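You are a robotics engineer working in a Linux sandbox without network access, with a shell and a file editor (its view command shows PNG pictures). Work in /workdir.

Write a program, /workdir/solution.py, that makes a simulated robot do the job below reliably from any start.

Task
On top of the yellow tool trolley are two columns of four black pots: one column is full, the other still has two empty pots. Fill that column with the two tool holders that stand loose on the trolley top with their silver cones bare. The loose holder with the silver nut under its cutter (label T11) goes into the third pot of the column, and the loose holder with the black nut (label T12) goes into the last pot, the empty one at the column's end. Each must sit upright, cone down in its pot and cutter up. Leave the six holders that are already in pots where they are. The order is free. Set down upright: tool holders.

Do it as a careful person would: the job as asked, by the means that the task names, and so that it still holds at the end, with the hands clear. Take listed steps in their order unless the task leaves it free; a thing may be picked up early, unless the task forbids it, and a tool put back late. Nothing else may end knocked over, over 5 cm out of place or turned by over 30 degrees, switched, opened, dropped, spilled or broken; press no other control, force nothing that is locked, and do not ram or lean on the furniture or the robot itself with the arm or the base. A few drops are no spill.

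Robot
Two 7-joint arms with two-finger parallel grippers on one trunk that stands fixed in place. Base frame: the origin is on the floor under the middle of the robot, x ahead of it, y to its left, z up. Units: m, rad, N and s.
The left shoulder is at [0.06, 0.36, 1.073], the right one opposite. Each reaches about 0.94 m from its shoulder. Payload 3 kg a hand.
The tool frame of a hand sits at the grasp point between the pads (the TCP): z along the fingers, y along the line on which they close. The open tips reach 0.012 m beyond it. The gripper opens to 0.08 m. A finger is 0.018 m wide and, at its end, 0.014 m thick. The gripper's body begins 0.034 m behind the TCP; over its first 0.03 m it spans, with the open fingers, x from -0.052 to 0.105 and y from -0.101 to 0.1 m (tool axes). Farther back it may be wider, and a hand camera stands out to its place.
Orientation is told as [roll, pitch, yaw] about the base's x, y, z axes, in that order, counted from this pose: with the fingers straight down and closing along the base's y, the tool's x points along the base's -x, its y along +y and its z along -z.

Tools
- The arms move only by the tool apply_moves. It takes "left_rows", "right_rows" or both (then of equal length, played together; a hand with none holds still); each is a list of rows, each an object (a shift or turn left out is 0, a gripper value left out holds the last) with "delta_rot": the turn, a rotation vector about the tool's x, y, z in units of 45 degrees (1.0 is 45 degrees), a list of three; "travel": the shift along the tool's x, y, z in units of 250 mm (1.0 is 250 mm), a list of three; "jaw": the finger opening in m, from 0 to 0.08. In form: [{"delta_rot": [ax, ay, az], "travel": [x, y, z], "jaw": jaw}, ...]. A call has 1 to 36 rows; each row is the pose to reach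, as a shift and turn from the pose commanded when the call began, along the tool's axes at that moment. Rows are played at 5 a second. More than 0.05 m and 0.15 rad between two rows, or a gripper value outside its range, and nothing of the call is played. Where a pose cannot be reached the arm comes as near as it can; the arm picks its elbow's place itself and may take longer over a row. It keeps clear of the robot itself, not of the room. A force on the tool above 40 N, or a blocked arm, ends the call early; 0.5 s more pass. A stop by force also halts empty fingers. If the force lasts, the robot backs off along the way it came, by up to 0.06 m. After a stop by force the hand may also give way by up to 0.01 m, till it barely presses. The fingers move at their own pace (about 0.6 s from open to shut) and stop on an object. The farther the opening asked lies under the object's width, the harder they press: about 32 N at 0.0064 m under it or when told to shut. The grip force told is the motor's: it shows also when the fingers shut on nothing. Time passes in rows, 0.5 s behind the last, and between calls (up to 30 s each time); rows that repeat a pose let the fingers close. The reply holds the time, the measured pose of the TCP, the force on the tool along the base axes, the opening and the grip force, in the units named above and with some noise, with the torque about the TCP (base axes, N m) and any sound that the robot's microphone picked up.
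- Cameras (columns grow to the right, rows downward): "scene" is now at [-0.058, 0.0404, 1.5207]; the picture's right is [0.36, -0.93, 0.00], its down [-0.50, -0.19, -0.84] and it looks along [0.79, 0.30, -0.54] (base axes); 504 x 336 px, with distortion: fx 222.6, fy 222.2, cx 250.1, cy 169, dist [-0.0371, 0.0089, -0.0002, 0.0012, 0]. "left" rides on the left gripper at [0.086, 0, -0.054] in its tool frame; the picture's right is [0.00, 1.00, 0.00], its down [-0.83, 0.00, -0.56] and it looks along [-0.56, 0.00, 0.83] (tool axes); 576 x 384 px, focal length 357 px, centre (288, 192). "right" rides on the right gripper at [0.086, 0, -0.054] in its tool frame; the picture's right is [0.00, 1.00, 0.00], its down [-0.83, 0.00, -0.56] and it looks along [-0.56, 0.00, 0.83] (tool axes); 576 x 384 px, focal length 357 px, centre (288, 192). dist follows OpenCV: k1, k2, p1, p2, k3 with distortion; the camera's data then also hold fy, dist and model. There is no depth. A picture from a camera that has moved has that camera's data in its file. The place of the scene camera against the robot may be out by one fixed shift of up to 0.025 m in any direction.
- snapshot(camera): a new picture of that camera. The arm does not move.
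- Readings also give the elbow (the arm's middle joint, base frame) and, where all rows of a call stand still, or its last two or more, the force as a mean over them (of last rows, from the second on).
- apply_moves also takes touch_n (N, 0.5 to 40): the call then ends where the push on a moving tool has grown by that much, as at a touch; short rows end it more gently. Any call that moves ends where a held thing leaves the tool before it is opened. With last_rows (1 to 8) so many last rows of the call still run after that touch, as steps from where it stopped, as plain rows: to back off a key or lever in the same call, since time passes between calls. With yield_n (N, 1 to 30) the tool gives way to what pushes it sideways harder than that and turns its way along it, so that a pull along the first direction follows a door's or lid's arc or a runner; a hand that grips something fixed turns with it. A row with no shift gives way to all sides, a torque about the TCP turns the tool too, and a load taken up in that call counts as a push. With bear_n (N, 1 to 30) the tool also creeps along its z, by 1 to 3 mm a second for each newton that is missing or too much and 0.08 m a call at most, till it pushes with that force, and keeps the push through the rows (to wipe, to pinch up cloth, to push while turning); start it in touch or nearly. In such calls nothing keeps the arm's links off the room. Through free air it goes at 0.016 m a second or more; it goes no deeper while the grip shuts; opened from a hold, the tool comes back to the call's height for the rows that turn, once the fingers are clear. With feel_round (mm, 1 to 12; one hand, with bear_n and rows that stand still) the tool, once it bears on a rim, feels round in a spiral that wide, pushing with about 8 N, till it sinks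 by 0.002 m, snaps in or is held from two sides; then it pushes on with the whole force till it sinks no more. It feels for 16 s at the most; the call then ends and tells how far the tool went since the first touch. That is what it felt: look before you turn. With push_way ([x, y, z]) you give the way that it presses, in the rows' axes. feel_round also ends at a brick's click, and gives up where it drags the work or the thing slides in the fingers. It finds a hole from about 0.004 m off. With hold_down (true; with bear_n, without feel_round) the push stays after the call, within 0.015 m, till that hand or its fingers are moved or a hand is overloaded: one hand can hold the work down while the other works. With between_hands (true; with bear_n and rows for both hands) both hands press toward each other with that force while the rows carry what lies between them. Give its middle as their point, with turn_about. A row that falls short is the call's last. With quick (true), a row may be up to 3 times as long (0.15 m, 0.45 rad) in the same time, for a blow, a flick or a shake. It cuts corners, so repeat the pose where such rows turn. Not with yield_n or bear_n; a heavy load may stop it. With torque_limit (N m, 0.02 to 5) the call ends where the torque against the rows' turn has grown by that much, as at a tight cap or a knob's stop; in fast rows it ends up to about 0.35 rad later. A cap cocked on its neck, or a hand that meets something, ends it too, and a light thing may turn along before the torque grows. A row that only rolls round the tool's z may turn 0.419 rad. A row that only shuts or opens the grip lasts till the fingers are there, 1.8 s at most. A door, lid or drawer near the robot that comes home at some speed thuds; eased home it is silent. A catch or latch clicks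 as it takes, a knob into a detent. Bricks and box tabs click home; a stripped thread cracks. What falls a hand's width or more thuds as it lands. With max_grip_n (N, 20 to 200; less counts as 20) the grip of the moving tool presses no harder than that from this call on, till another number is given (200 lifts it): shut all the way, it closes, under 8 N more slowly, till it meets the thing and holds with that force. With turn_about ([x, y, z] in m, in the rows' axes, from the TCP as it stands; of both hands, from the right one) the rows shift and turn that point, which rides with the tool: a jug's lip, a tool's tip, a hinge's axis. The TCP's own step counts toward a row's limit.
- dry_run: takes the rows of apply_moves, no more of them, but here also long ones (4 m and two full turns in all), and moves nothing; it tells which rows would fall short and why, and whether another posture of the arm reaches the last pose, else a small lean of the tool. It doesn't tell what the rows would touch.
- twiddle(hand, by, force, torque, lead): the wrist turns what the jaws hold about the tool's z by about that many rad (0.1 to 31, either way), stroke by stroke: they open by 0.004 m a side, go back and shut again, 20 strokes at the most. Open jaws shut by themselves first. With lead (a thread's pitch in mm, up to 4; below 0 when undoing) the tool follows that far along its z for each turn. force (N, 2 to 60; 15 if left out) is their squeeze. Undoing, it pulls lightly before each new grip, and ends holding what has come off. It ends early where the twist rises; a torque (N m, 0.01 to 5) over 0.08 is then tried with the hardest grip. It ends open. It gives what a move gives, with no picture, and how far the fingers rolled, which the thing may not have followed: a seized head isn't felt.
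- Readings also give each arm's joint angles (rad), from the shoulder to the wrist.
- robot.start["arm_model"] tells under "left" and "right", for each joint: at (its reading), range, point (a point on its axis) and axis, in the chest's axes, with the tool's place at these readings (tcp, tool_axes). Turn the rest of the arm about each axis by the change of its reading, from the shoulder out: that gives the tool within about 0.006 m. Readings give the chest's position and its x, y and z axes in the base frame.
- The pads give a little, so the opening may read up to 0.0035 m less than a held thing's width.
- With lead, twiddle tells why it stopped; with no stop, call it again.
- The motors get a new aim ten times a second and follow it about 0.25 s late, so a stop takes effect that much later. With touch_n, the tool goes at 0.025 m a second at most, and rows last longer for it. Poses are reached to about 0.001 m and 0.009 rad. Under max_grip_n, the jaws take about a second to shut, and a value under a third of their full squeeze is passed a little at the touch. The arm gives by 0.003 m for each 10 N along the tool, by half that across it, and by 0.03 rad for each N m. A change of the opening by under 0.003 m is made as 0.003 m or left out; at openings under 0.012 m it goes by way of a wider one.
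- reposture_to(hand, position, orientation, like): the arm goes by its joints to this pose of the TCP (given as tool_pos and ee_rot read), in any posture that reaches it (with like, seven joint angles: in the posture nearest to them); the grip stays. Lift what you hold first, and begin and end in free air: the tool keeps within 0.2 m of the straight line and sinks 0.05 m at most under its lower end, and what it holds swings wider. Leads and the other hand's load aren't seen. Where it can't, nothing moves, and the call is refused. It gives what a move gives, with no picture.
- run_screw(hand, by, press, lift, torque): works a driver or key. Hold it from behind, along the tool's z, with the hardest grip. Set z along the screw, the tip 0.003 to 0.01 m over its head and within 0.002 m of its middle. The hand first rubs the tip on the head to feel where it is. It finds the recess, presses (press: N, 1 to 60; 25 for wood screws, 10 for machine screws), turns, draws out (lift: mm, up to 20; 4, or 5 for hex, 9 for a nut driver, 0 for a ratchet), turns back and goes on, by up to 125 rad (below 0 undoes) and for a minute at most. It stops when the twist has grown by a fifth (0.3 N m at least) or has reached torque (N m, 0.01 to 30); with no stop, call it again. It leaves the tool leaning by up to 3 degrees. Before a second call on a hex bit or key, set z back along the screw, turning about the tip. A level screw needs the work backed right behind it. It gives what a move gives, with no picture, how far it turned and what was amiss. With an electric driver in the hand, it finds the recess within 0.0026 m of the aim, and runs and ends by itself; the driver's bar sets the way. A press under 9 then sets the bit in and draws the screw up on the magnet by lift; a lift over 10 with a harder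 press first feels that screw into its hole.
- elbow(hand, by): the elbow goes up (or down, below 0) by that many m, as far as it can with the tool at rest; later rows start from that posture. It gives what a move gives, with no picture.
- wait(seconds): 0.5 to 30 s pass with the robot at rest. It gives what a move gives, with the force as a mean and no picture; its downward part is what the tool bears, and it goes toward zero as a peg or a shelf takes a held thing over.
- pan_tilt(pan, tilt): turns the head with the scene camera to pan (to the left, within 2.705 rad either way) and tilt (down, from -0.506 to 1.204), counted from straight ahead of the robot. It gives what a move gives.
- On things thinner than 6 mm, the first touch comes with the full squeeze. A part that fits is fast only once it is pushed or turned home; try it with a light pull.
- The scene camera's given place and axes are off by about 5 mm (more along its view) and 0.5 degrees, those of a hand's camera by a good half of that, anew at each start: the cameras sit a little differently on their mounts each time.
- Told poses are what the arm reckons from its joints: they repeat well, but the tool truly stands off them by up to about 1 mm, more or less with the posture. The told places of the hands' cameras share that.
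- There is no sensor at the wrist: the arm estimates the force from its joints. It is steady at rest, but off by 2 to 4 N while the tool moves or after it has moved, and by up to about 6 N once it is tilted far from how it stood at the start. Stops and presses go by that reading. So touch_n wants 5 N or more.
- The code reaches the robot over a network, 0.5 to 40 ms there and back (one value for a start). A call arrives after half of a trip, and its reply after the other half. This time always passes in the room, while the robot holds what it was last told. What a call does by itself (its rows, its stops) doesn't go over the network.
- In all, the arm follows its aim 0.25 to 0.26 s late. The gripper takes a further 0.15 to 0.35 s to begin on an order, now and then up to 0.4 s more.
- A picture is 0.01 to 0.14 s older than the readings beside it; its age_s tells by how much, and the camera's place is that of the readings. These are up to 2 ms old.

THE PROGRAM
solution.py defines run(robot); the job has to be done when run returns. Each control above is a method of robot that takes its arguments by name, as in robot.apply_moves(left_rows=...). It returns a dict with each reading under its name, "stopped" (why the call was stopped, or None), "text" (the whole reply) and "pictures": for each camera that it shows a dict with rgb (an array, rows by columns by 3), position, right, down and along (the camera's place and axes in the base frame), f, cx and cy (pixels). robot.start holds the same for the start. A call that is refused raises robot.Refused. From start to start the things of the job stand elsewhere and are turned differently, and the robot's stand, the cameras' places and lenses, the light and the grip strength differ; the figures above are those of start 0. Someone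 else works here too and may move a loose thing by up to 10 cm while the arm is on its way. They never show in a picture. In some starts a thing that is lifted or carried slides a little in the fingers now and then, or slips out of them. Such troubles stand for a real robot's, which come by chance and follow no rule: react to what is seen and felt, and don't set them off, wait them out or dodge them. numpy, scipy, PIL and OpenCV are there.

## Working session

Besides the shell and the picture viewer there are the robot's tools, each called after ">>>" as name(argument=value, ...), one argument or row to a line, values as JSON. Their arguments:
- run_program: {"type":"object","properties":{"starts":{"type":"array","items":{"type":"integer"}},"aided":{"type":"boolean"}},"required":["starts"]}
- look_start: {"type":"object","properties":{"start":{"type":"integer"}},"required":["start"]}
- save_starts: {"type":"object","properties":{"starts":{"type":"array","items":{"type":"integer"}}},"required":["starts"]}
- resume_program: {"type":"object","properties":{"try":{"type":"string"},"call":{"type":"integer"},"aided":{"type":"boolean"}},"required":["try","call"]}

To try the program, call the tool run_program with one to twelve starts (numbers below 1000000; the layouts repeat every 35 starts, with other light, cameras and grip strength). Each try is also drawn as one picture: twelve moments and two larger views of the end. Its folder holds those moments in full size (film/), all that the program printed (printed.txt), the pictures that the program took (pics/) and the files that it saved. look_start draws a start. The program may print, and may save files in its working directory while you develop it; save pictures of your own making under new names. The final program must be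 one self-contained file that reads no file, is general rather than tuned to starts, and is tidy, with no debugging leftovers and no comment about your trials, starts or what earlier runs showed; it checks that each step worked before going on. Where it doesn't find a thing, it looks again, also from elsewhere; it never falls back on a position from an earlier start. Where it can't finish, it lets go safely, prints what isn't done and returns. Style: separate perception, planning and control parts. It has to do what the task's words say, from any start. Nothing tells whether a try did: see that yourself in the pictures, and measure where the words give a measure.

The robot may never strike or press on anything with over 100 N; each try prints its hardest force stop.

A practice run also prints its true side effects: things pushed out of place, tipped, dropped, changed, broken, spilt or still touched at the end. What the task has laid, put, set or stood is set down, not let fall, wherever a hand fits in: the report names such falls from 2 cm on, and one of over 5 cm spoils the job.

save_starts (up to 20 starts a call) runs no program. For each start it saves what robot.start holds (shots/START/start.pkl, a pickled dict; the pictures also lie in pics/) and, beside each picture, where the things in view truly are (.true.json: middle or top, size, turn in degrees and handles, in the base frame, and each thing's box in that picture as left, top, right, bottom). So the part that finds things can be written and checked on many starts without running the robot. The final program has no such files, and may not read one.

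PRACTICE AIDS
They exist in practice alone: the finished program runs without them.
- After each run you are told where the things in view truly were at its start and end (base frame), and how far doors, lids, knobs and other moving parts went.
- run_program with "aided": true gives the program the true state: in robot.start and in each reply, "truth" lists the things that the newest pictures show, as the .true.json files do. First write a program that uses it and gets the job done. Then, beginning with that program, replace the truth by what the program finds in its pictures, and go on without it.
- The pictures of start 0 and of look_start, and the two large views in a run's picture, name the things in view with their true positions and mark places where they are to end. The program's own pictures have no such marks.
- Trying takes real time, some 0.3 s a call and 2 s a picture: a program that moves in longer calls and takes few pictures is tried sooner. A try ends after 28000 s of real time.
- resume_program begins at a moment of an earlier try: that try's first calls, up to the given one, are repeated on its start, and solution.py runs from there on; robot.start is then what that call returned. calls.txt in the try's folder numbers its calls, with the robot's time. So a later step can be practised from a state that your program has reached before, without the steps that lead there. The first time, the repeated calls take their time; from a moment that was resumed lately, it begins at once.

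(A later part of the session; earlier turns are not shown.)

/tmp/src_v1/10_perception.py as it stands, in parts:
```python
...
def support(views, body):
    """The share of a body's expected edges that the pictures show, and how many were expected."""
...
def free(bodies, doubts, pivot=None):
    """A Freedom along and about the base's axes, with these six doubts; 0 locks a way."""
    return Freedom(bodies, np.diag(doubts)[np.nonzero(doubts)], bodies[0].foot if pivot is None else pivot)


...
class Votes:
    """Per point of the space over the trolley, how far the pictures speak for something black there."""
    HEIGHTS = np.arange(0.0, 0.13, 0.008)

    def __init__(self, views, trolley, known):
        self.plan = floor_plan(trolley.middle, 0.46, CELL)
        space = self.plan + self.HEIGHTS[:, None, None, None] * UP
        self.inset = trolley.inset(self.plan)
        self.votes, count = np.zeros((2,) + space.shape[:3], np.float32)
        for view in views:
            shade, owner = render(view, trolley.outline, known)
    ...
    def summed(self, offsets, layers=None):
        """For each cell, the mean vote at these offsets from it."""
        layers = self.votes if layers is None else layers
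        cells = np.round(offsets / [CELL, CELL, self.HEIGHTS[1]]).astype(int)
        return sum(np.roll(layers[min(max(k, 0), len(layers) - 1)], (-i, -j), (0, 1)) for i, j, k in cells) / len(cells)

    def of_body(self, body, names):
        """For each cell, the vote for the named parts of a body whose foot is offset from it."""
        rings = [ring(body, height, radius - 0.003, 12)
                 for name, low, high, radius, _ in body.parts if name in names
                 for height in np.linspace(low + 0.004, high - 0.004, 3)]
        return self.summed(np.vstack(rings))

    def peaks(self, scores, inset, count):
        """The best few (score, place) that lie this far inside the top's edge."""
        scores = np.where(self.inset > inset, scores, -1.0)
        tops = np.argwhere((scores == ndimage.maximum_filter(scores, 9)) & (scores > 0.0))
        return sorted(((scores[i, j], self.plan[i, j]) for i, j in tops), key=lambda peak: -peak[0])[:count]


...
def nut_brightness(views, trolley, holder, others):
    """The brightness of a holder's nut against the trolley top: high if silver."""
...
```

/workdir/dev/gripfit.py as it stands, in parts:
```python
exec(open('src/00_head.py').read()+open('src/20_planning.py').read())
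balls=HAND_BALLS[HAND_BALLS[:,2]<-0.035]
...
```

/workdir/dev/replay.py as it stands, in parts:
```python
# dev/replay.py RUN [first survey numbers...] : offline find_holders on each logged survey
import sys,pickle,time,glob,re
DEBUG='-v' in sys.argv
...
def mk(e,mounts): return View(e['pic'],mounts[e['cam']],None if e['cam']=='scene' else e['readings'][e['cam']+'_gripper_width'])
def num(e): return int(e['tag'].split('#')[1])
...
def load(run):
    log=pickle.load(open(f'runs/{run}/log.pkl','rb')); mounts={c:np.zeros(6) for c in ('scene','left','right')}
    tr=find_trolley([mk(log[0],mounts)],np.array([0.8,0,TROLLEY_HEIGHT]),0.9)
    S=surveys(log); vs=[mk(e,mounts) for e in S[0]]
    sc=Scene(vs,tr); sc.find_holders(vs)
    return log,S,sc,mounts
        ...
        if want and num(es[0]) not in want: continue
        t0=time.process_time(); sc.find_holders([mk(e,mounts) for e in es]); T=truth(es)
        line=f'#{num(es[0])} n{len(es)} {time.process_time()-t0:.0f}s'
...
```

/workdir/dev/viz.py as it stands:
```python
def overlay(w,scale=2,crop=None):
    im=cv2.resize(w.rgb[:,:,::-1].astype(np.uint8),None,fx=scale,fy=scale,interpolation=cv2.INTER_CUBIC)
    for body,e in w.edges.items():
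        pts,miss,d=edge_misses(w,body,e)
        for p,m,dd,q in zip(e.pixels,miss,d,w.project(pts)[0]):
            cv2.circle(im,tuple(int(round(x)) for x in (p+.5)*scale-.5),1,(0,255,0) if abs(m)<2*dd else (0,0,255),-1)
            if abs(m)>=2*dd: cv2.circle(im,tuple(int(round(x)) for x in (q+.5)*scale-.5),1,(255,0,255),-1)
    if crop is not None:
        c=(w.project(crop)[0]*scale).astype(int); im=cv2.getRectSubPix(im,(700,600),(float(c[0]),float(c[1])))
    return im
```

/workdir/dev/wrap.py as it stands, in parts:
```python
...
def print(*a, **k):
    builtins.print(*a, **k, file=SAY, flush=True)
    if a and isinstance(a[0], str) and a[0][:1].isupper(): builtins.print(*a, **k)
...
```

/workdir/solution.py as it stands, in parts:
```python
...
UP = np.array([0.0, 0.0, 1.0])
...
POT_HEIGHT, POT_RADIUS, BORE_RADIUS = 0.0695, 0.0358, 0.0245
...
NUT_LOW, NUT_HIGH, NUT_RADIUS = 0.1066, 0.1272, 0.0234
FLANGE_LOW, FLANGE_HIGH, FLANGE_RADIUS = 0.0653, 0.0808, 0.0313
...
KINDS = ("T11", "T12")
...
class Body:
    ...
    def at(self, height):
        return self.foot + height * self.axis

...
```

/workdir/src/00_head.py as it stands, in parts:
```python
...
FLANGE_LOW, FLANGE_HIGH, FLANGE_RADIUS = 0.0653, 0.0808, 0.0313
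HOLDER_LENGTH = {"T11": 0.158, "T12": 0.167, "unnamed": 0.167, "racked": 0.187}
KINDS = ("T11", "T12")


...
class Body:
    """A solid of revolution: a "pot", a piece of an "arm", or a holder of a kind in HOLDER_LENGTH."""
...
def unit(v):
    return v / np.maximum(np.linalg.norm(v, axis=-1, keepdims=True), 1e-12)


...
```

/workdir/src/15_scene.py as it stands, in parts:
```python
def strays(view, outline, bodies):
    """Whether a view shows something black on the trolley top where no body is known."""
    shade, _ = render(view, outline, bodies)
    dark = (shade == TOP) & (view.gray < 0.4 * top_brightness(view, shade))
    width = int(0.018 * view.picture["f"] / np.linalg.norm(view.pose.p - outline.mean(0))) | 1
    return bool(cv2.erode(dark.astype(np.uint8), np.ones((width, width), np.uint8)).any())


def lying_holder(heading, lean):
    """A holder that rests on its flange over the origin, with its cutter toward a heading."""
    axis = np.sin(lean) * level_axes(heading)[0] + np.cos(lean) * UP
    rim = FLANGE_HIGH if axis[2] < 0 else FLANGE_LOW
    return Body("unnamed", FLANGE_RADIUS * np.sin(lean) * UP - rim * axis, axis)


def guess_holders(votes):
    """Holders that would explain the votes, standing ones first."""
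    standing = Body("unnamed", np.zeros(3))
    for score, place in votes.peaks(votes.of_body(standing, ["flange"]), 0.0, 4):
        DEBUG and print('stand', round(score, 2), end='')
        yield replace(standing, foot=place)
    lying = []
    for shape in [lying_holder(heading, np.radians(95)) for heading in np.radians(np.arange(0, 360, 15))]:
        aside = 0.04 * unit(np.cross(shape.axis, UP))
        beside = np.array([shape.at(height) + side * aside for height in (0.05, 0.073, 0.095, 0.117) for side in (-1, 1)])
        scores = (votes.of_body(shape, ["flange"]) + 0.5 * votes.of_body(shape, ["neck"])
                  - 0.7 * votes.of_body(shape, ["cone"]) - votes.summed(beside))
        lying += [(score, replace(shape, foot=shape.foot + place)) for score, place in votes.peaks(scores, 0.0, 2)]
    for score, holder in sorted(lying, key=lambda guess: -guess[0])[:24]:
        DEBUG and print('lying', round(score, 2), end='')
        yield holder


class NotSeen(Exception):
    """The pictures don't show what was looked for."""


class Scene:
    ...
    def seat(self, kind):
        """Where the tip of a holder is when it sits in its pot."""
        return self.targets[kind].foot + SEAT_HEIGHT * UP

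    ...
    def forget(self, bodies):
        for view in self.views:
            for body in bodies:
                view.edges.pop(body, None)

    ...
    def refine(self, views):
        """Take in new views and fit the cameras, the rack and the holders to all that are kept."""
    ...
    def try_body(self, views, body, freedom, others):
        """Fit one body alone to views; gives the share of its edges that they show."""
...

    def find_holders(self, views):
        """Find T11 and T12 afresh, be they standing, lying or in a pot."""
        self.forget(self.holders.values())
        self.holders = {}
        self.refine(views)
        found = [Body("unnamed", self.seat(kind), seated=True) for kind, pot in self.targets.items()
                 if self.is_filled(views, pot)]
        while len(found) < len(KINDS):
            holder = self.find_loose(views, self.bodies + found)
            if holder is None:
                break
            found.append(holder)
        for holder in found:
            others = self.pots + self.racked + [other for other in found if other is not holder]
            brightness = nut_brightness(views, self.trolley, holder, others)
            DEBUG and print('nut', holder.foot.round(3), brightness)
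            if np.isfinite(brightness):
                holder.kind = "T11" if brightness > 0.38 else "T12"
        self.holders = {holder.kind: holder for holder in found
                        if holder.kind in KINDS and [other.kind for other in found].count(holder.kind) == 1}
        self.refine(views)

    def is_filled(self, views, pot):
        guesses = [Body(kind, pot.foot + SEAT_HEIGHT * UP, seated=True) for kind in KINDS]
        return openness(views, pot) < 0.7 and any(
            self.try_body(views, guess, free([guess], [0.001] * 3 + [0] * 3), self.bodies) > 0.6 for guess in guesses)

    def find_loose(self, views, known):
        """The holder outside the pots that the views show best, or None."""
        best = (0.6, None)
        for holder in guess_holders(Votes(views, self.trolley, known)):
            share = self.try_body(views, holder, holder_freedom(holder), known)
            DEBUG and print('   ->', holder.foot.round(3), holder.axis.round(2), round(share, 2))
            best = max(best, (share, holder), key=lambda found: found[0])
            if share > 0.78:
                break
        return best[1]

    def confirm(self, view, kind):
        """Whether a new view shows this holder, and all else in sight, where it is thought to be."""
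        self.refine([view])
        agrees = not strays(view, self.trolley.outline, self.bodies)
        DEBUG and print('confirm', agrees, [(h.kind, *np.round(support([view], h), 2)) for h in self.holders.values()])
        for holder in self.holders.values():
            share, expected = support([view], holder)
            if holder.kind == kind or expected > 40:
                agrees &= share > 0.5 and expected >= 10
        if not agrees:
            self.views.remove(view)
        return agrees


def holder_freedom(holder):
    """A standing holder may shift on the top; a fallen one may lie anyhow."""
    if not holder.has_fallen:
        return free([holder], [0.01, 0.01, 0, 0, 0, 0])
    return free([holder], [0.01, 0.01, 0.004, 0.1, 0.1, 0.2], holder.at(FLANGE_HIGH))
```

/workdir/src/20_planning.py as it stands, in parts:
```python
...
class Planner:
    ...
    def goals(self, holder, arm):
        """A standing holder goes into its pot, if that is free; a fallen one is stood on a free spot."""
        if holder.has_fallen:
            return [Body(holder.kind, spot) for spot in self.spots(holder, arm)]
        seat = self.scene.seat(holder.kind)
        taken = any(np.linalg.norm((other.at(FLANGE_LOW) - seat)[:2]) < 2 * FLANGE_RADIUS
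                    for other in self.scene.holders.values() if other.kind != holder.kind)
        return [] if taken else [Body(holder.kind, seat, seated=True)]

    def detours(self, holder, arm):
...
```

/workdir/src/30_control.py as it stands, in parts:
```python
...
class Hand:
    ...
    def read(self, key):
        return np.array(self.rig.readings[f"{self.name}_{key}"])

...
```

View /workdir/dev/m.png

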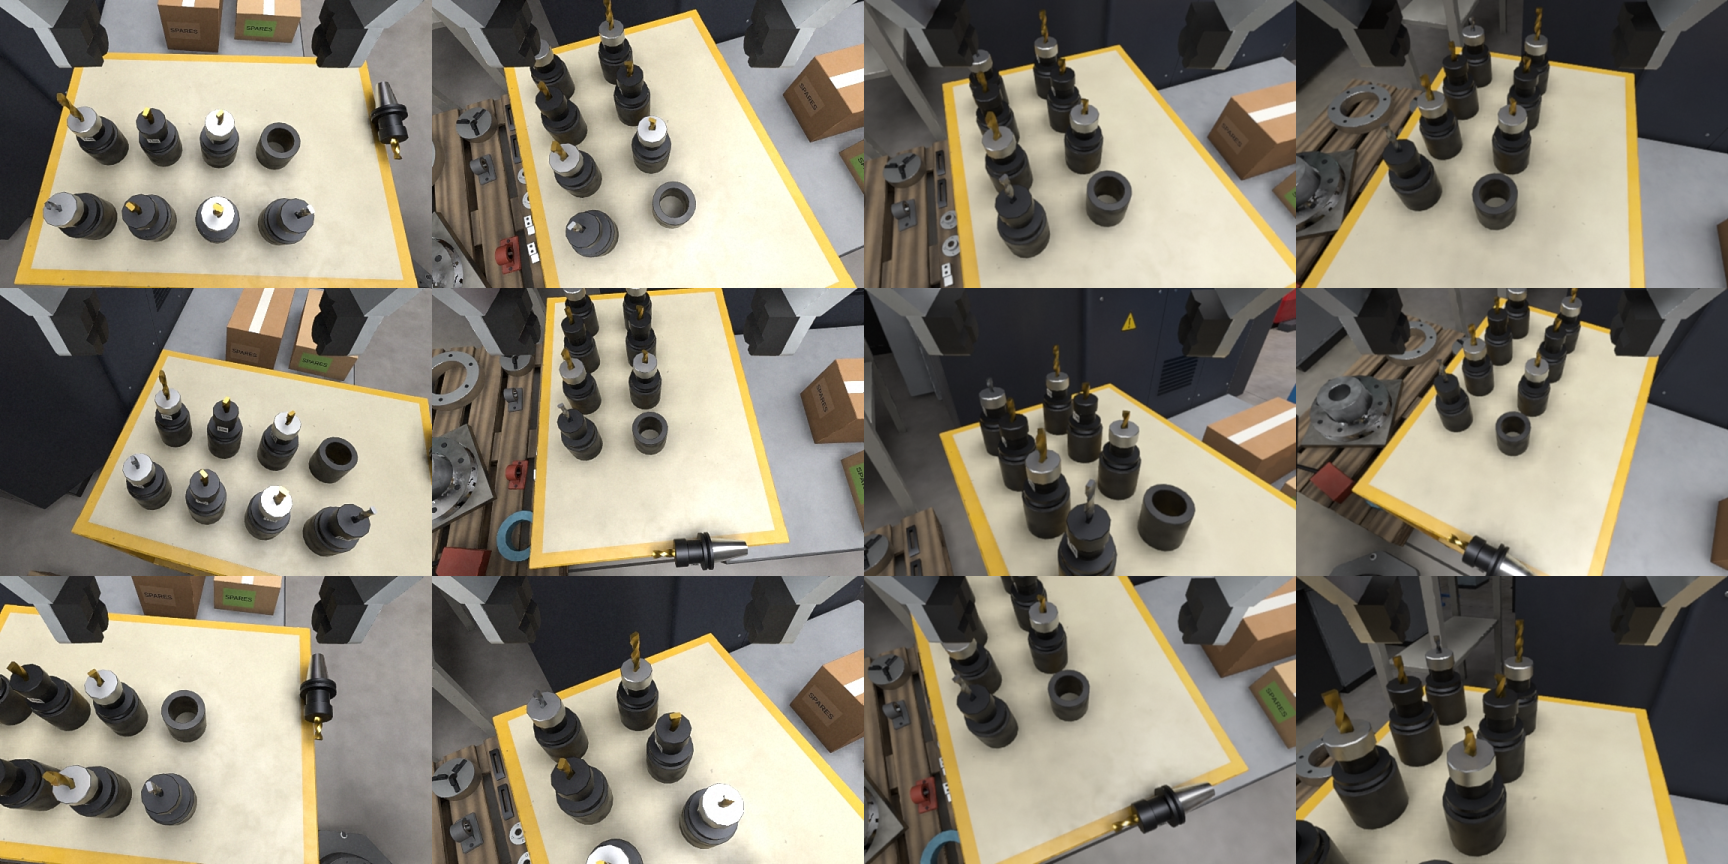

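```bash
cd /workdir && python3 - <<'EOF'
p='src/15_scene.py'; s=open(p).read()
a=s.index('def guess_holders'); b=s.index('class NotSeen')
s=s[:a]+'''def guess_holders(votes, pots):
    """Holders that would explain the votes: standing on the top, standing on a pot's rim, and lying."""
    standing = Body("unnamed", np.zeros(3))
    for score, place in votes.peaks(votes.of_body(standing, ["flange"]), 0.0, 4):
        DEBUG and print('stand', round(score, 2), end='')
        yield replace(standing, foot=place)
    perched = replace(standing, foot=POT_HEIGHT * UP)
    by_pot = np.min([np.linalg.norm(votes.plan - pot.foot, axis=-1) for pot in pots], 0) < POT_RADIUS + 0.004
    for score, place in votes.peaks(by_pot * votes.of_body(perched, ["flange"]), 0.0, 3):
        DEBUG and print('perched', round(score, 2), end='')
        yield replace(perched, foot=perched.foot + place)
    lying = []
    for shape in [lying_holder(heading, np.radians(95)) for heading in np.radians(np.arange(0, 360, 15))]:
        aside = 0.04 * unit(np.cross(shape.axis, UP))
        beside = np.array([shape.at(height) + side * aside for height in (0.05, 0.073, 0.095, 0.117) for side in (-1, 1)])
        flange = votes.of_body(shape, ["flange"])
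        scores = flange + 0.5 * votes.of_body(shape, ["neck"]) - 0.7 * votes.of_body(shape, ["cone"]) - votes.summed(beside)
        lying += [(score, replace(shape, foot=shape.foot + place))
                  for score, place in votes.peaks(np.minimum(scores, 8 * flange), -0.01, 2)]
    for score, holder in sorted(lying, key=lambda guess: -guess[0])[:24]:
        DEBUG and print('lying', round(score, 2), end='')
        yield holder


def is_inside_pot(holder, pots):
    """Whether a holder that is thought to be loose would share its place with a pot."""
    spine = np.array([holder.at(height) for height in np.linspace(0.0, NUT_HIGH, 12)])
    return any(((np.linalg.norm((spine - pot.foot)[:, :2], axis=1) < POT_RADIUS)
                & (spine[:, 2] < pot.foot[2] + POT_HEIGHT - 0.02)).any() for pot in pots)


'''+s[b:]
a=s.index('    def find_holders'); b=s.index('    def is_filled')
s=s[:a]+'''    def forget_holders(self):
        self.forget(self.holders.values())
        self.holders = {}

    def find_holders(self, views):
        """Find those of T11 and T12 that aren't known, be they standing, lying or in a pot."""
        self.refine(views)
        found = [Body("unnamed", self.seat(kind), seated=True) for kind, pot in self.targets.items()
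                 if not self.holder_at(pot) and self.is_filled(views, pot)]
        while len(found) + len(self.holders) < len(KINDS) and (holder := self.find_loose(views, self.bodies + found)):
            found.append(holder)
        for holder in found:
            others = self.bodies + [other for other in found if other is not holder]
            brightness = nut_brightness(views, self.trolley, holder, others)
            DEBUG and print('nut', holder.foot.round(3), brightness)
            if np.isfinite(brightness):
                holder.kind = "T11" if brightness > 0.38 else "T12"
        found += self.holders.values()
        named = {holder.kind: holder for holder in found
                 if holder.kind in KINDS and [other.kind for other in found].count(holder.kind) == 1}
        self.forget([holder for holder in found if holder not in named.values()])
        self.holders = named
        self.refine(views)

    def holder_at(self, pot):
        """The holder that is in or over a pot, or None."""
        return next((holder for holder in self.holders.values()
                     if np.linalg.norm((holder.at(FLANGE_LOW) - pot.foot)[:2]) < 2 * FLANGE_RADIUS), None)

'''+s[b:]
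s=s.replace('''guess_holders(Votes(views, self.trolley, known)):
            share = self.try_body(views, holder, holder_freedom(holder), known)
''','''guess_holders(Votes(views, self.trolley, known), list(self.targets.values())):
            if is_inside_pot(holder, self.pots):
                continue
            share = self.try_body(views, holder, holder_freedom(holder), known)
''')
s=s.replace('''        agrees = not strays(view, self.trolley.outline, self.bodies)
''','''        shadowed = any(holder.has_fallen for holder in self.holders.values())
        agrees = shadowed or not strays(view, self.trolley.outline, self.bodies)
''')
open(p,'w').write(s)
p='src/10_perception.py'; s=open(p).read()
s=s.replace('np.arange(0.0, 0.13, 0.008)','np.arange(0.0, 0.155, 0.008)')
open(p,'w').write(s)
p='src/20_planning.py'; s=open(p).read()
s=s.replace('''        seat = self.scene.seat(holder.kind)
        taken = any(np.linalg.norm((other.at(FLANGE_LOW) - seat)[:2]) < 2 * FLANGE_RADIUS
                    for other in self.scene.holders.values() if other.kind != holder.kind)
        return [] if taken else [Body(holder.kind, seat, seated=True)]
''','''        in_the_way = set(self.scene.holders_at(self.scene.targets[holder.kind])) - {holder.kind}
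        return [] if in_the_way else [Body(holder.kind, self.scene.seat(holder.kind), seated=True)]
''')
open(p,'w').write(s)
p='src/15_scene.py'; s=open(p).read()
s=s.replace('''    def holder_at(self, pot):
        """The holder that is in or over a pot, or None."""
        return next((holder for holder in self.holders.values()
                     if np.linalg.norm((holder.at(FLANGE_LOW) - pot.foot)[:2]) < 2 * FLANGE_RADIUS), None)
''','''    def holders_at(self, pot):
        """The kinds of the holders that are in or over a pot."""
        return [kind for kind, holder in self.holders.items()
                if np.linalg.norm((holder.at(FLANGE_LOW) - pot.foot)[:2]) < 1.5 * POT_RADIUS]
''').replace('self.holder_at(pot)','self.holders_at(pot)')
open(p,'w').write(s)
p='dev/replay.py'; s=open(p).read()
s=s.replace("t0=time.process_time(); sc.find_holders","t0=time.process_time(); sc.forget_holders(); sc.find_holders")
open(p,'w').write(s)
EOF
export OMP_NUM_THREADS=1; (python3 dev/replay.py 010_start5 227 257 267 277 308 329 > /tmp/a.txt; python3 dev/replay.py 010_start7 34 259 383 >> /tmp/a.txt) & (python3 dev/replay.py 010_start10 33 58 68 76 200 > /tmp/b.txt;  python3 dev/replay.py 010_start2 >> /tmp/b.txt); wait; cat /tmp/a.txt /tmp/b.txt
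```

```text
#227 n4 2s | T11 [0.752 0.238 0.862] err 0.6 tilt 0/0 seated | T12 [0.68  0.039 0.809] err 1.1 tilt 98/99  
#257 n4 5s | T11 [0.752 0.238 0.862] err 0.7 tilt 0/0 seated | T12 MISSING [(0.167, [0.557, -0.051, 0.811], 90)]
#267 n4 5s | T11 MISSING | T12 MISSING [(0.167, [0.557, -0.051, 0.811], 90)]
#277 n4 3s | T11 [0.752 0.238 0.862] err 0.7 tilt 0/0 seated | T12 [ 0.557 -0.052  0.809] err 1.9 tilt 88/90  
#308 n4 3s | T11 [0.752 0.238 0.862] err 0.7 tilt 0/0 seated | T12 [ 0.557 -0.051  0.808] err 2.7 tilt 87/90  
#329 n4 3s | T11 [0.752 0.238 0.862] err 0.8 tilt 0/0 seated | T12 [ 0.557 -0.052  0.809] err 2.4 tilt 88/90  
#34 n4 2s | T11 [ 0.826 -0.385  0.813] err 2.0 tilt 91/90  | T12 [ 0.447 -0.344  0.865] err 2.5 tilt 0/0  
#259 n4 5s | T11 MISSING | T12 [ 0.59  -0.269  0.87 ] err 2.7 tilt 0/0 seated [(0.158, [0.835, -0.434, 0.811], 90)]
#383 n4 5s | T11 [ 0.831 -0.433  0.813] err 2.6 tilt 90/90  | T12 [ 0.59  -0.269  0.87 ] err 2.6 tilt 0/0 seated 
#33 n4 2s | T11 [0.891 0.228 0.81 ] err 1.2 tilt 91/90  | T12 [0.609 0.107 0.862] err 0.8 tilt 0/0  
#58 n4 3s | T11 [0.891 0.228 0.81 ] err 1.1 tilt 91/90  | T12 [0.595 0.175 0.932] err 1.1 tilt 0/0  
#68 n3 2s | T11 [0.892 0.229 0.81 ] err 1.4 tilt 91/90  | T12 [0.595 0.175 0.932] err 1.3 tilt 0/0  
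#76 n4 3s | T11 [0.891 0.228 0.81 ] err 0.8 tilt 91/90  | T12 [0.595 0.175 0.932] err 1.1 tilt 0/0  
#200 n4 3s | T11 [0.892 0.228 0.81 ] err 1.0 tilt 91/90  | T12 [0.62  0.051 0.811] err 0.4 tilt 90/90  
#33 n4 6s | T11 [0.806 0.188 0.808] err 3.1 tilt 90/90  | T12 [0.63  0.089 0.86 ] err 3.3 tilt 0/0  
#60 n4 3s | T11 [0.806 0.188 0.808] err 3.3 tilt 90/90  | T12 [0.628 0.087 0.86 ] err 3.5 tilt 0/0  
#98 n4 3s | T11 [0.806 0.188 0.808] err 3.2 tilt 90/90  | T12 [0.584 0.202 0.865] err 3.3 tilt 0/0 seated 
#126 n4 1s | T11 [0.615 0.024 0.855] err 2.7 tilt 0/0  | T12 [0.584 0.201 0.865] err 3.2 tilt 0/0 seated 
#151 n4 2s | T11 [0.676 0.111 0.808] err 2.7 tilt 90/90  | T12 [0.584 0.201 0.865] err 3.2 tilt 0/0 seated 
#178 n4 5s | T11 [0.65  0.152 0.808] err 3.1 tilt 89/90  | T12 [0.584 0.201 0.865] err 3.3 tilt 0/0 seated 
#188 n3 2s | T11 [0.65  0.152 0.808] err 3.2 tilt 91/90  | T12 [0.584 0.201 0.865] err 3.1 tilt 0/0 seated 
#196 n4 2s | T11 [0.65  0.152 0.81 ] err 1.0 tilt 90/90  | T12 [0.584 0.201 0.868] err 0.8 tilt 0/0 seated 
```

```bash
cd /workdir && export OMP_NUM_THREADS=1; python3 dev/replay.py 010_start5 267 -v | tail -32 & python3 dev/replay.py 010_start7 259 -v | tail -34 > /tmp/b.txt; wait; cat /tmp/b.txt
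```

```text
nut [0.815 0.204 0.778] 0.49596356352170307
stand 0.17   -> [0.976 0.492 0.778] [0. 0. 1.] 0.31
stand 0.17   -> [0.984 0.483 0.778] [0. 0. 1.] 0.27
stand 0.16   -> [0.942 0.525 0.778] [0. 0. 1.] 0.24
stand 0.15   -> [0.861 0.605 0.778] [0. 0. 1.] 0.29
lying 1.74   -> [0.607 0.027 0.822] [-0.61 -0.78 -0.11] 0.52
lying 1.52   -> [0.6   0.032 0.811] [-0.55 -0.83 -0.05] 0.32
lying 1.43   -> [0.614 0.013 0.814] [-0.8  -0.6  -0.05] 0.59
lying 1.42   -> [0.591 0.035 0.818] [-0.46 -0.88 -0.1 ] 0.21
lying 1.21   -> [ 0.652 -0.033  0.826] [-0.89 -0.42 -0.17] 0.38
lying 1.16   -> [0.563 0.037 0.817] [ 0.03 -1.   -0.09] 0.18
lying 1.11   -> [ 0.653 -0.034  0.823] [-0.91 -0.4  -0.13] 0.35
lying 1.1   -> [ 0.653 -0.07   0.815] [-1.    0.05 -0.06] 0.33
lying 1.1   -> [ 0.623 -0.004  0.817] [-0.92 -0.39 -0.08] 0.27
lying 1.04   -> [ 0.506 -0.087  0.825] [ 0.7   0.72 -0.05] 0.5
lying 1.04   -> [ 0.645 -0.084  0.815] [-0.96  0.26 -0.08] 0.38
lying 1.04   -> [ 0.633 -0.098  0.812] [-0.84  0.53 -0.05] 0.37
lying 1.03   -> [0.565 0.054 0.813] [-0.51 -0.86 -0.05] 0.35
lying 1.01   -> [ 0.48  -0.056  0.816] [ 0.96  0.27 -0.1 ] 0.16
lying 1.01   -> [0.554 0.056 0.812] [-0.37 -0.93 -0.03] 0.3
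lying 1.01   -> [ 0.645 -0.028  0.81 ] [-0.79 -0.61 -0.06] 0.73
lying 0.97   -> [0.544 0.028 0.807] [ 0.19 -0.98  0.03] 0.24
lying 0.95   -> [ 0.495 -0.079  0.817] [ 0.8   0.6  -0.07] 0.43
lying 0.92   -> [ 0.56  -0.122  0.816] [-0.    1.   -0.09] 0.21
lying 0.9   -> [ 0.468 -0.035  0.82 ] [ 0.99 -0.02 -0.11] 0.31
lying 0.88   -> [ 0.52  -0.093  0.805] [0.57 0.82 0.07] 0.2
lying 0.86   -> [ 0.527 -0.101  0.813] [ 0.36  0.93 -0.07] 0.23
lying 0.86   -> [ 0.575 -0.121  0.808] [-0.26  0.96  0.04] 0.35
lying 0.85   -> [ 0.623 -0.106  0.807] [-0.76  0.65 -0.04] 0.56
nut [0.752 0.238 0.783] 0.48661273022492724
nut [ 0.645 -0.028  0.81 ] 0.5991110901037852
#267 n4 5s | T11 MISSING | T12 MISSING [(0.167, [0.557, -0.051, 0.811], 90)]
stand 0.89   -> [ 0.447 -0.344  0.782] [0. 0. 1.] 0.98
stand 0.61   -> [ 0.754 -0.383  0.782] [0. 0. 1.] 0.99
nut [ 0.447 -0.344  0.782] 0.21599784294764202
nut [ 0.754 -0.383  0.782] 0.6405636668205261
stand 0.25   -> [ 0.805 -0.413  0.782] [0. 0. 1.] 0.17
stand 0.11   -> [ 1.011 -0.213  0.782] [0. 0. 1.] 0.3
stand 0.11   -> [ 1.035 -0.211  0.782] [0. 0. 1.] 0.0
stand 0.1   -> [ 1.036 -0.246  0.782] [0. 0. 1.] 0.0
lying 2.1   -> [ 0.846 -0.358  0.811] [-0.26 -0.97 -0.01] 0.41
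lying 1.99   -> [ 0.83  -0.351  0.829] [-0.01 -0.97 -0.25] 0.36
lying 1.97   -> [ 0.861 -0.357  0.823] [-0.41 -0.9  -0.13] 0.35
lying 1.82   -> [ 0.909 -0.484  0.81 ] [-0.87  0.49 -0.03] 0.18
lying 1.81   -> [ 0.743 -0.461  0.813] [ 0.96  0.29 -0.04] 0.29
lying 1.74   -> [ 0.736 -0.432  0.822] [ 0.97 -0.2  -0.09] 0.19
lying 1.74   -> [ 0.744 -0.46   0.808] [0.99 0.13 0.02] 0.3
lying 1.74   -> [ 0.88  -0.368  0.817] [-0.64 -0.77 -0.02] 0.25
lying 1.69   -> [ 0.898 -0.487  0.827] [-0.76  0.62 -0.2 ] 0.37
lying 1.63   -> [ 0.899 -0.475  0.822] [-0.96  0.29 -0.07] 0.28
lying 1.62   -> [ 0.762 -0.484  0.803] [0.83 0.56 0.08] 0.31
lying 1.57   -> [ 0.893 -0.382  0.819] [-0.88 -0.47 -0.02] 0.26
lying 1.56   -> [ 0.832 -0.358  0.807] [ 0.08 -1.    0.05] 0.55
lying 1.55   -> [ 0.878 -0.499  0.819] [-0.56  0.83 -0.08] 0.46
lying 1.54   -> [ 0.895 -0.392  0.817] [-0.93 -0.37 -0.03] 0.28
lying 1.5   -> [ 0.904 -0.41   0.811] [-0.89 -0.46 -0.05] 0.28
lying 1.45   -> [ 0.893 -0.431  0.831] [-0.98  0.   -0.21] 0.32
lying 1.44   -> [ 0.891 -0.404  0.819] [-1.    0.03  0.  ] 0.32
lying 1.42   -> [ 0.797 -0.524  0.822] [ 0.45  0.88 -0.14] 0.24
lying 1.41   -> [ 0.778 -0.498  0.821] [ 0.73  0.68 -0.04] 0.27
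lying 1.39   -> [ 0.764 -0.391  0.826] [ 0.83 -0.54 -0.16] 0.16
lying 1.36   -> [ 0.851 -0.512  0.811] [-0.28  0.96 -0.  ] 0.26
lying 1.34   -> [ 0.764 -0.375  0.823] [ 0.58 -0.81 -0.1 ] 0.11
lying 1.3   -> [ 0.778 -0.49   0.813] [ 0.45  0.89 -0.01] 0.25
nut [ 0.59  -0.269  0.787] 0.26708436409632363
#259 n4 5s | T11 MISSING | T12 [ 0.59  -0.269  0.87 ] err 2.5 tilt 0/0 seated [(0.158, [0.835, -0.434, 0.811], 90)]
```

```bash
cd /workdir && export OMP_NUM_THREADS=1; cat > dev/t1.py <<'EOF'
import sys; sys.argv=['x']; exec(open('dev/replay.py').read().split("if __name__")[0])
exec(open('dev/viz.py').read())
log,S,sc,mounts=load('010_start7')
es=[es for es in S if num(es[0])==277][0]; sc.forget_holders(); vs=[mk(e,mounts) for e in es]; sc.find_holders(vs)
h=sc.holders['T11']; print(h, support(vs,h))
cv2.imwrite('dev/m.png',np.hstack([overlay(w,4,h.at(.08))[100:500,120:580] for w in vs]))
EOF
python3 dev/t1.py
```

```text
Body(kind='T11', foot=array([ 0.8368972 , -0.35428685,  0.81314667]), axis=array([-0.00186407, -0.99998215, -0.00567621]), seated=False) (0.8054794520547945, 365)
```

View /workdir/dev/m.png

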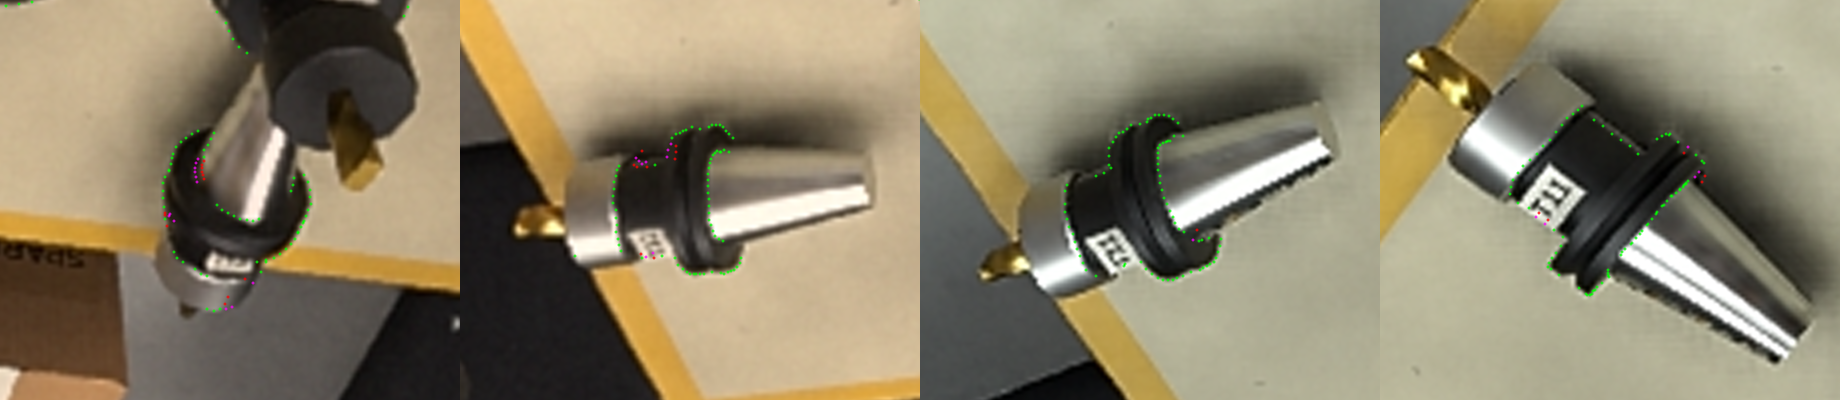

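```bash
cd /workdir && python3 - <<'EOF'
p='src/15_scene.py'; s=open(p).read()
s=s.replace('''    for score, holder in sorted(lying, key=lambda guess: -guess[0])[:24]:
        DEBUG and print('lying', round(score, 2), end='')
        yield holder
''','''    for score, heading, place in sorted(lying, key=lambda guess: -guess[0])[:16]:
        for lean in LYING_LEANS:
            DEBUG and print('lying', round(score, 2), end='')
            yield lying_holder(heading, lean, place)
''')
s=s.replace('''    for shape in [lying_holder(heading, np.radians(95)) for heading in np.radians(np.arange(0, 360, 15))]:
''','''    for heading in np.radians(np.arange(0, 360, 15)):
        shape = lying_holder(heading, np.mean(LYING_LEANS), np.zeros(3))
''')
s=s.replace('''        lying += [(score, replace(shape, foot=shape.foot + place))
                  for score, place in votes.peaks(np.minimum(scores, 8 * flange), -0.01, 2)]
''','''        lying += [(score, heading, place) for score, place in votes.peaks(np.minimum(scores, 8 * flange), -0.01, 2)]
''')
s=s.replace('''def lying_holder(heading, lean):
    """A holder that rests on its flange over the origin, with its cutter toward a heading."""''','''def lying_holder(heading, lean, place):
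    """A holder that rests on its flange at a place, with its cutter toward a heading."""''')
s=s.replace('Body("unnamed", FLANGE_RADIUS * np.sin(lean) * UP - rim * axis, axis)','Body("unnamed", place + FLANGE_RADIUS * np.sin(lean) * UP - rim * axis, axis)')
s=s.replace('''            share = self.try_body(views, holder, holder_freedom(holder), known)
''','''            on_top = free([holder], [0.01, 0.01, 0, 0, 0, 0.2 * holder.has_fallen], holder.at(FLANGE_HIGH))
            share = self.try_body(views, holder, on_top, known)
''')
open(p,'w').write(s)
p='src/00_head.py'; s=open(p).read()
s=s.replace('''KINDS = ("T11", "T12")
''','''LYING_LEANS = np.radians([90.0, 99.5])  # a fallen holder rests on its flange alone, or on its nut too
KINDS = ("T11", "T12")
''')
open(p,'w').write(s)
EOF
export OMP_NUM_THREADS=1; (python3 dev/replay.py 010_start5 227 257 267 277 308 329 > /tmp/a.txt; python3 dev/replay.py 010_start7 34 60 223 241 259 383 >> /tmp/a.txt) & (python3 dev/replay.py 010_start10 33 58 68 76 200 > /tmp/b.txt;  python3 dev/replay.py 010_start2 >> /tmp/b.txt); wait; cat /tmp/a.txt /tmp/b.txt
```

```text
#227 n4 2s | T11 [0.752 0.238 0.862] err 0.6 tilt 0/0 seated | T12 [0.68  0.039 0.809] err 1.1 tilt 98/99  
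#257 n4 6s | T11 [0.752 0.238 0.862] err 0.7 tilt 0/0 seated | T12 MISSING [(0.167, [0.557, -0.051, 0.811], 90)]
#267 n4 6s | T11 [0.752 0.238 0.863] err 0.4 tilt 0/0 seated | T12 MISSING [(0.167, [0.557, -0.051, 0.811], 90)]
#277 n4 6s | T11 [0.752 0.238 0.862] err 0.7 tilt 0/0 seated | T12 MISSING [(0.167, [0.557, -0.051, 0.811], 90)]
#308 n4 6s | T11 [0.752 0.238 0.862] err 0.7 tilt 0/0 seated | T12 MISSING [(0.167, [0.557, -0.051, 0.811], 90)]
#329 n4 6s | T11 [0.752 0.238 0.862] err 0.8 tilt 0/0 seated | T12 [ 0.557 -0.052  0.809] err 2.0 tilt 89/90  
#34 n4 2s | T11 [ 0.826 -0.385  0.813] err 2.0 tilt 91/90  | T12 [ 0.447 -0.344  0.865] err 2.4 tilt 0/0  
#60 n4 3s | T11 MISSING | T12 MISSING [(0.158, [0.826, -0.386, 0.811], 90), (0.167, [0.434, -0.421, 0.811], 90)]
#223 n4 7s | T11 MISSING | T12 [ 0.59  -0.269  0.87 ] err 2.6 tilt 0/0 seated [(0.158, [0.835, -0.434, 0.811], 90)]
#241 n4 7s | T11 [ 0.837 -0.433  0.813] err 2.5 tilt 91/90  | T12 [ 0.59  -0.269  0.87 ] err 2.6 tilt 0/0 seated 
#259 n4 6s | T11 MISSING | T12 [ 0.59  -0.269  0.87 ] err 2.6 tilt 0/0 seated [(0.158, [0.835, -0.434, 0.811], 90)]
#383 n4 6s | T11 [ 0.831 -0.433  0.813] err 2.6 tilt 91/90  | T12 [ 0.59  -0.269  0.87 ] err 2.6 tilt 0/0 seated 
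#33 n4 2s | T11 [0.891 0.228 0.81 ] err 1.2 tilt 91/90  | T12 [0.609 0.107 0.862] err 0.8 tilt 0/0  
#58 n4 3s | T11 [0.891 0.228 0.81 ] err 1.1 tilt 91/90  | T12 [0.595 0.175 0.932] err 1.1 tilt 0/0  
#68 n3 5s | T11 [0.892 0.228 0.809] err 1.7 tilt 92/90  | T12 [0.595 0.175 0.932] err 1.4 tilt 0/0  
#76 n4 3s | T11 [0.891 0.228 0.81 ] err 0.8 tilt 91/90  | T12 [0.595 0.175 0.932] err 1.1 tilt 0/0  
#200 n4 9s | T11 [0.892 0.228 0.81 ] err 1.0 tilt 91/90  | T12 [0.62  0.051 0.811] err 0.4 tilt 90/90  
#33 n4 7s | T11 [0.806 0.188 0.808] err 3.1 tilt 90/90  | T12 [0.63  0.089 0.86 ] err 3.4 tilt 0/0  
#60 n4 7s | T11 [0.806 0.188 0.808] err 3.3 tilt 90/90  | T12 [0.628 0.087 0.86 ] err 3.5 tilt 0/0  
#98 n4 7s | T11 [0.806 0.188 0.808] err 3.2 tilt 90/90  | T12 [0.584 0.202 0.865] err 3.3 tilt 0/0 seated 
#126 n4 2s | T11 [0.615 0.024 0.855] err 2.7 tilt 0/0  | T12 [0.584 0.201 0.865] err 3.2 tilt 0/0 seated 
#151 n4 7s | T11 MISSING | T12 [0.584 0.201 0.865] err 3.2 tilt 0/0 seated [(0.158, [0.676, 0.111, 0.811], 90)]
#178 n4 6s | T11 MISSING | T12 [0.584 0.201 0.865] err 3.2 tilt 0/0 seated [(0.158, [0.65, 0.152, 0.811], 90)]
#188 n3 2s | T11 [0.65  0.152 0.808] err 3.2 tilt 91/90  | T12 [0.584 0.201 0.865] err 3.1 tilt 0/0 seated 
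#196 n4 5s | T11 [0.65  0.152 0.81 ] err 1.0 tilt 90/90  | T12 [0.584 0.201 0.868] err 0.8 tilt 0/0 seated 
```

```bash
cd /workdir && export OMP_NUM_THREADS=1; python3 dev/replay.py 010_start2 151 -v | tail -38 | head -24 & python3 dev/replay.py 010_start7 60 -v | tail -30 > /tmp/b.txt; wait; cat /tmp/b.txt
```

```text
stand 0.18   -> [0.648 0.121 0.776] [0. 0. 1.] 0.19
stand 0.11   -> [0.87  0.535 0.776] [0. 0. 1.] 0.21
stand 0.11   -> [1.025 0.321 0.776] [0. 0. 1.] 0.25
stand 0.11   -> [1.028 0.308 0.776] [0. 0. 1.] 0.19
lying 2.17   -> [0.634 0.051 0.808] [0.51 0.86 0.  ] 0.25
lying 2.17   -> [0.633 0.042 0.82 ] [ 0.51  0.85 -0.17] 0.49
lying 2.08   -> [0.623 0.063 0.808] [0.73 0.68 0.  ] 0.27
lying 2.08   -> [0.625 0.048 0.82 ] [ 0.63  0.76 -0.17] 0.58
lying 2.03   -> [0.663 0.05  0.808] [0.11 0.99 0.  ] 0.2
lying 2.03   -> [0.647 0.038 0.82 ] [ 0.3   0.94 -0.17] 0.25
lying 2.0   -> [0.746 0.134 0.808] [-0.97 -0.26  0.  ] 0.33
lying 2.0   -> [0.754 0.14  0.82 ] [-0.94 -0.28 -0.17] 0.29
lying 1.98   -> [0.745 0.126 0.808] [-1.    0.04  0.  ] 0.16
lying 1.98   -> [0.757 0.126 0.82 ] [-0.99  0.03 -0.17] 0.27
lying 1.92   -> [0.691 0.189 0.808] [-0.15 -0.99  0.  ] 0.26
lying 1.92   -> [0.713 0.202 0.82 ] [-0.36 -0.92 -0.17] 0.24
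lying 1.9   -> [0.657 0.046 0.808] [0.11 0.99 0.  ] 0.2
lying 1.9   -> [0.661 0.03  0.82 ] [ 0.09  0.98 -0.17] 0.24
lying 1.89   -> [0.72  0.167 0.808] [-0.69 -0.73  0.  ] 0.17
lying 1.89   -> [0.737 0.17  0.82 ] [-0.78 -0.61 -0.17] 0.21
lying 1.87   -> [0.739 0.149 0.808] [-0.9  -0.44  0.  ] 0.2
lying 1.87   -> [0.749 0.151 0.82 ] [-0.9  -0.4  -0.17] 0.27
lying 1.82   -> [0.747 0.099 0.808] [-0.98  0.21  0.  ] 0.34
lying 1.82   -> [0.759 0.1   0.82 ] [-0.97  0.17 -0.17] 0.21
stand 0.89   -> [ 0.447 -0.344  0.782] [0. 0. 1.] 0.98
stand 0.61   -> [ 0.754 -0.383  0.782] [0. 0. 1.] 0.99
nut [ 0.447 -0.344  0.782] 0.21599784294764202
nut [ 0.754 -0.383  0.782] 0.6405636668205261
stand 0.11   -> [ 1.011 -0.213  0.782] [0. 0. 1.] 0.26
stand 0.11   -> [ 1.034 -0.212  0.782] [0. 0. 1.] 0.0
stand 0.1   -> [ 1.027 -0.287  0.782] [0. 0. 1.] 0.0
stand 0.1   -> [ 0.444 -0.399  0.782] [0. 0. 1.] 0.18
lying 2.31   -> [ 0.758 -0.38   0.813] [ 1.   -0.09  0.  ] 0.4
lying 2.31   -> [ 0.745 -0.376  0.826] [ 0.98 -0.12 -0.17] 0.8
stand 0.11   -> [ 1.011 -0.213  0.782] [0. 0. 1.] 0.25
stand 0.11   -> [ 1.034 -0.212  0.782] [0. 0. 1.] 0.0
stand 0.1   -> [ 1.027 -0.287  0.782] [0. 0. 1.] 0.0
stand 0.09   -> [ 1.007 -0.335  0.782] [0. 0. 1.] 0.38
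lying 1.99   -> [ 0.449 -0.339  0.813] [-0.16 -0.99  0.  ] 0.93
nut [ 0.745 -0.376  0.826] 0.36763483385245005
nut [ 0.449 -0.339  0.813] 0.15430367191632588
#60 n4 3s | T11 MISSING | T12 MISSING [(0.158, [0.826, -0.386, 0.811], 90), (0.167, [0.434, -0.421, 0.811], 90)]
```

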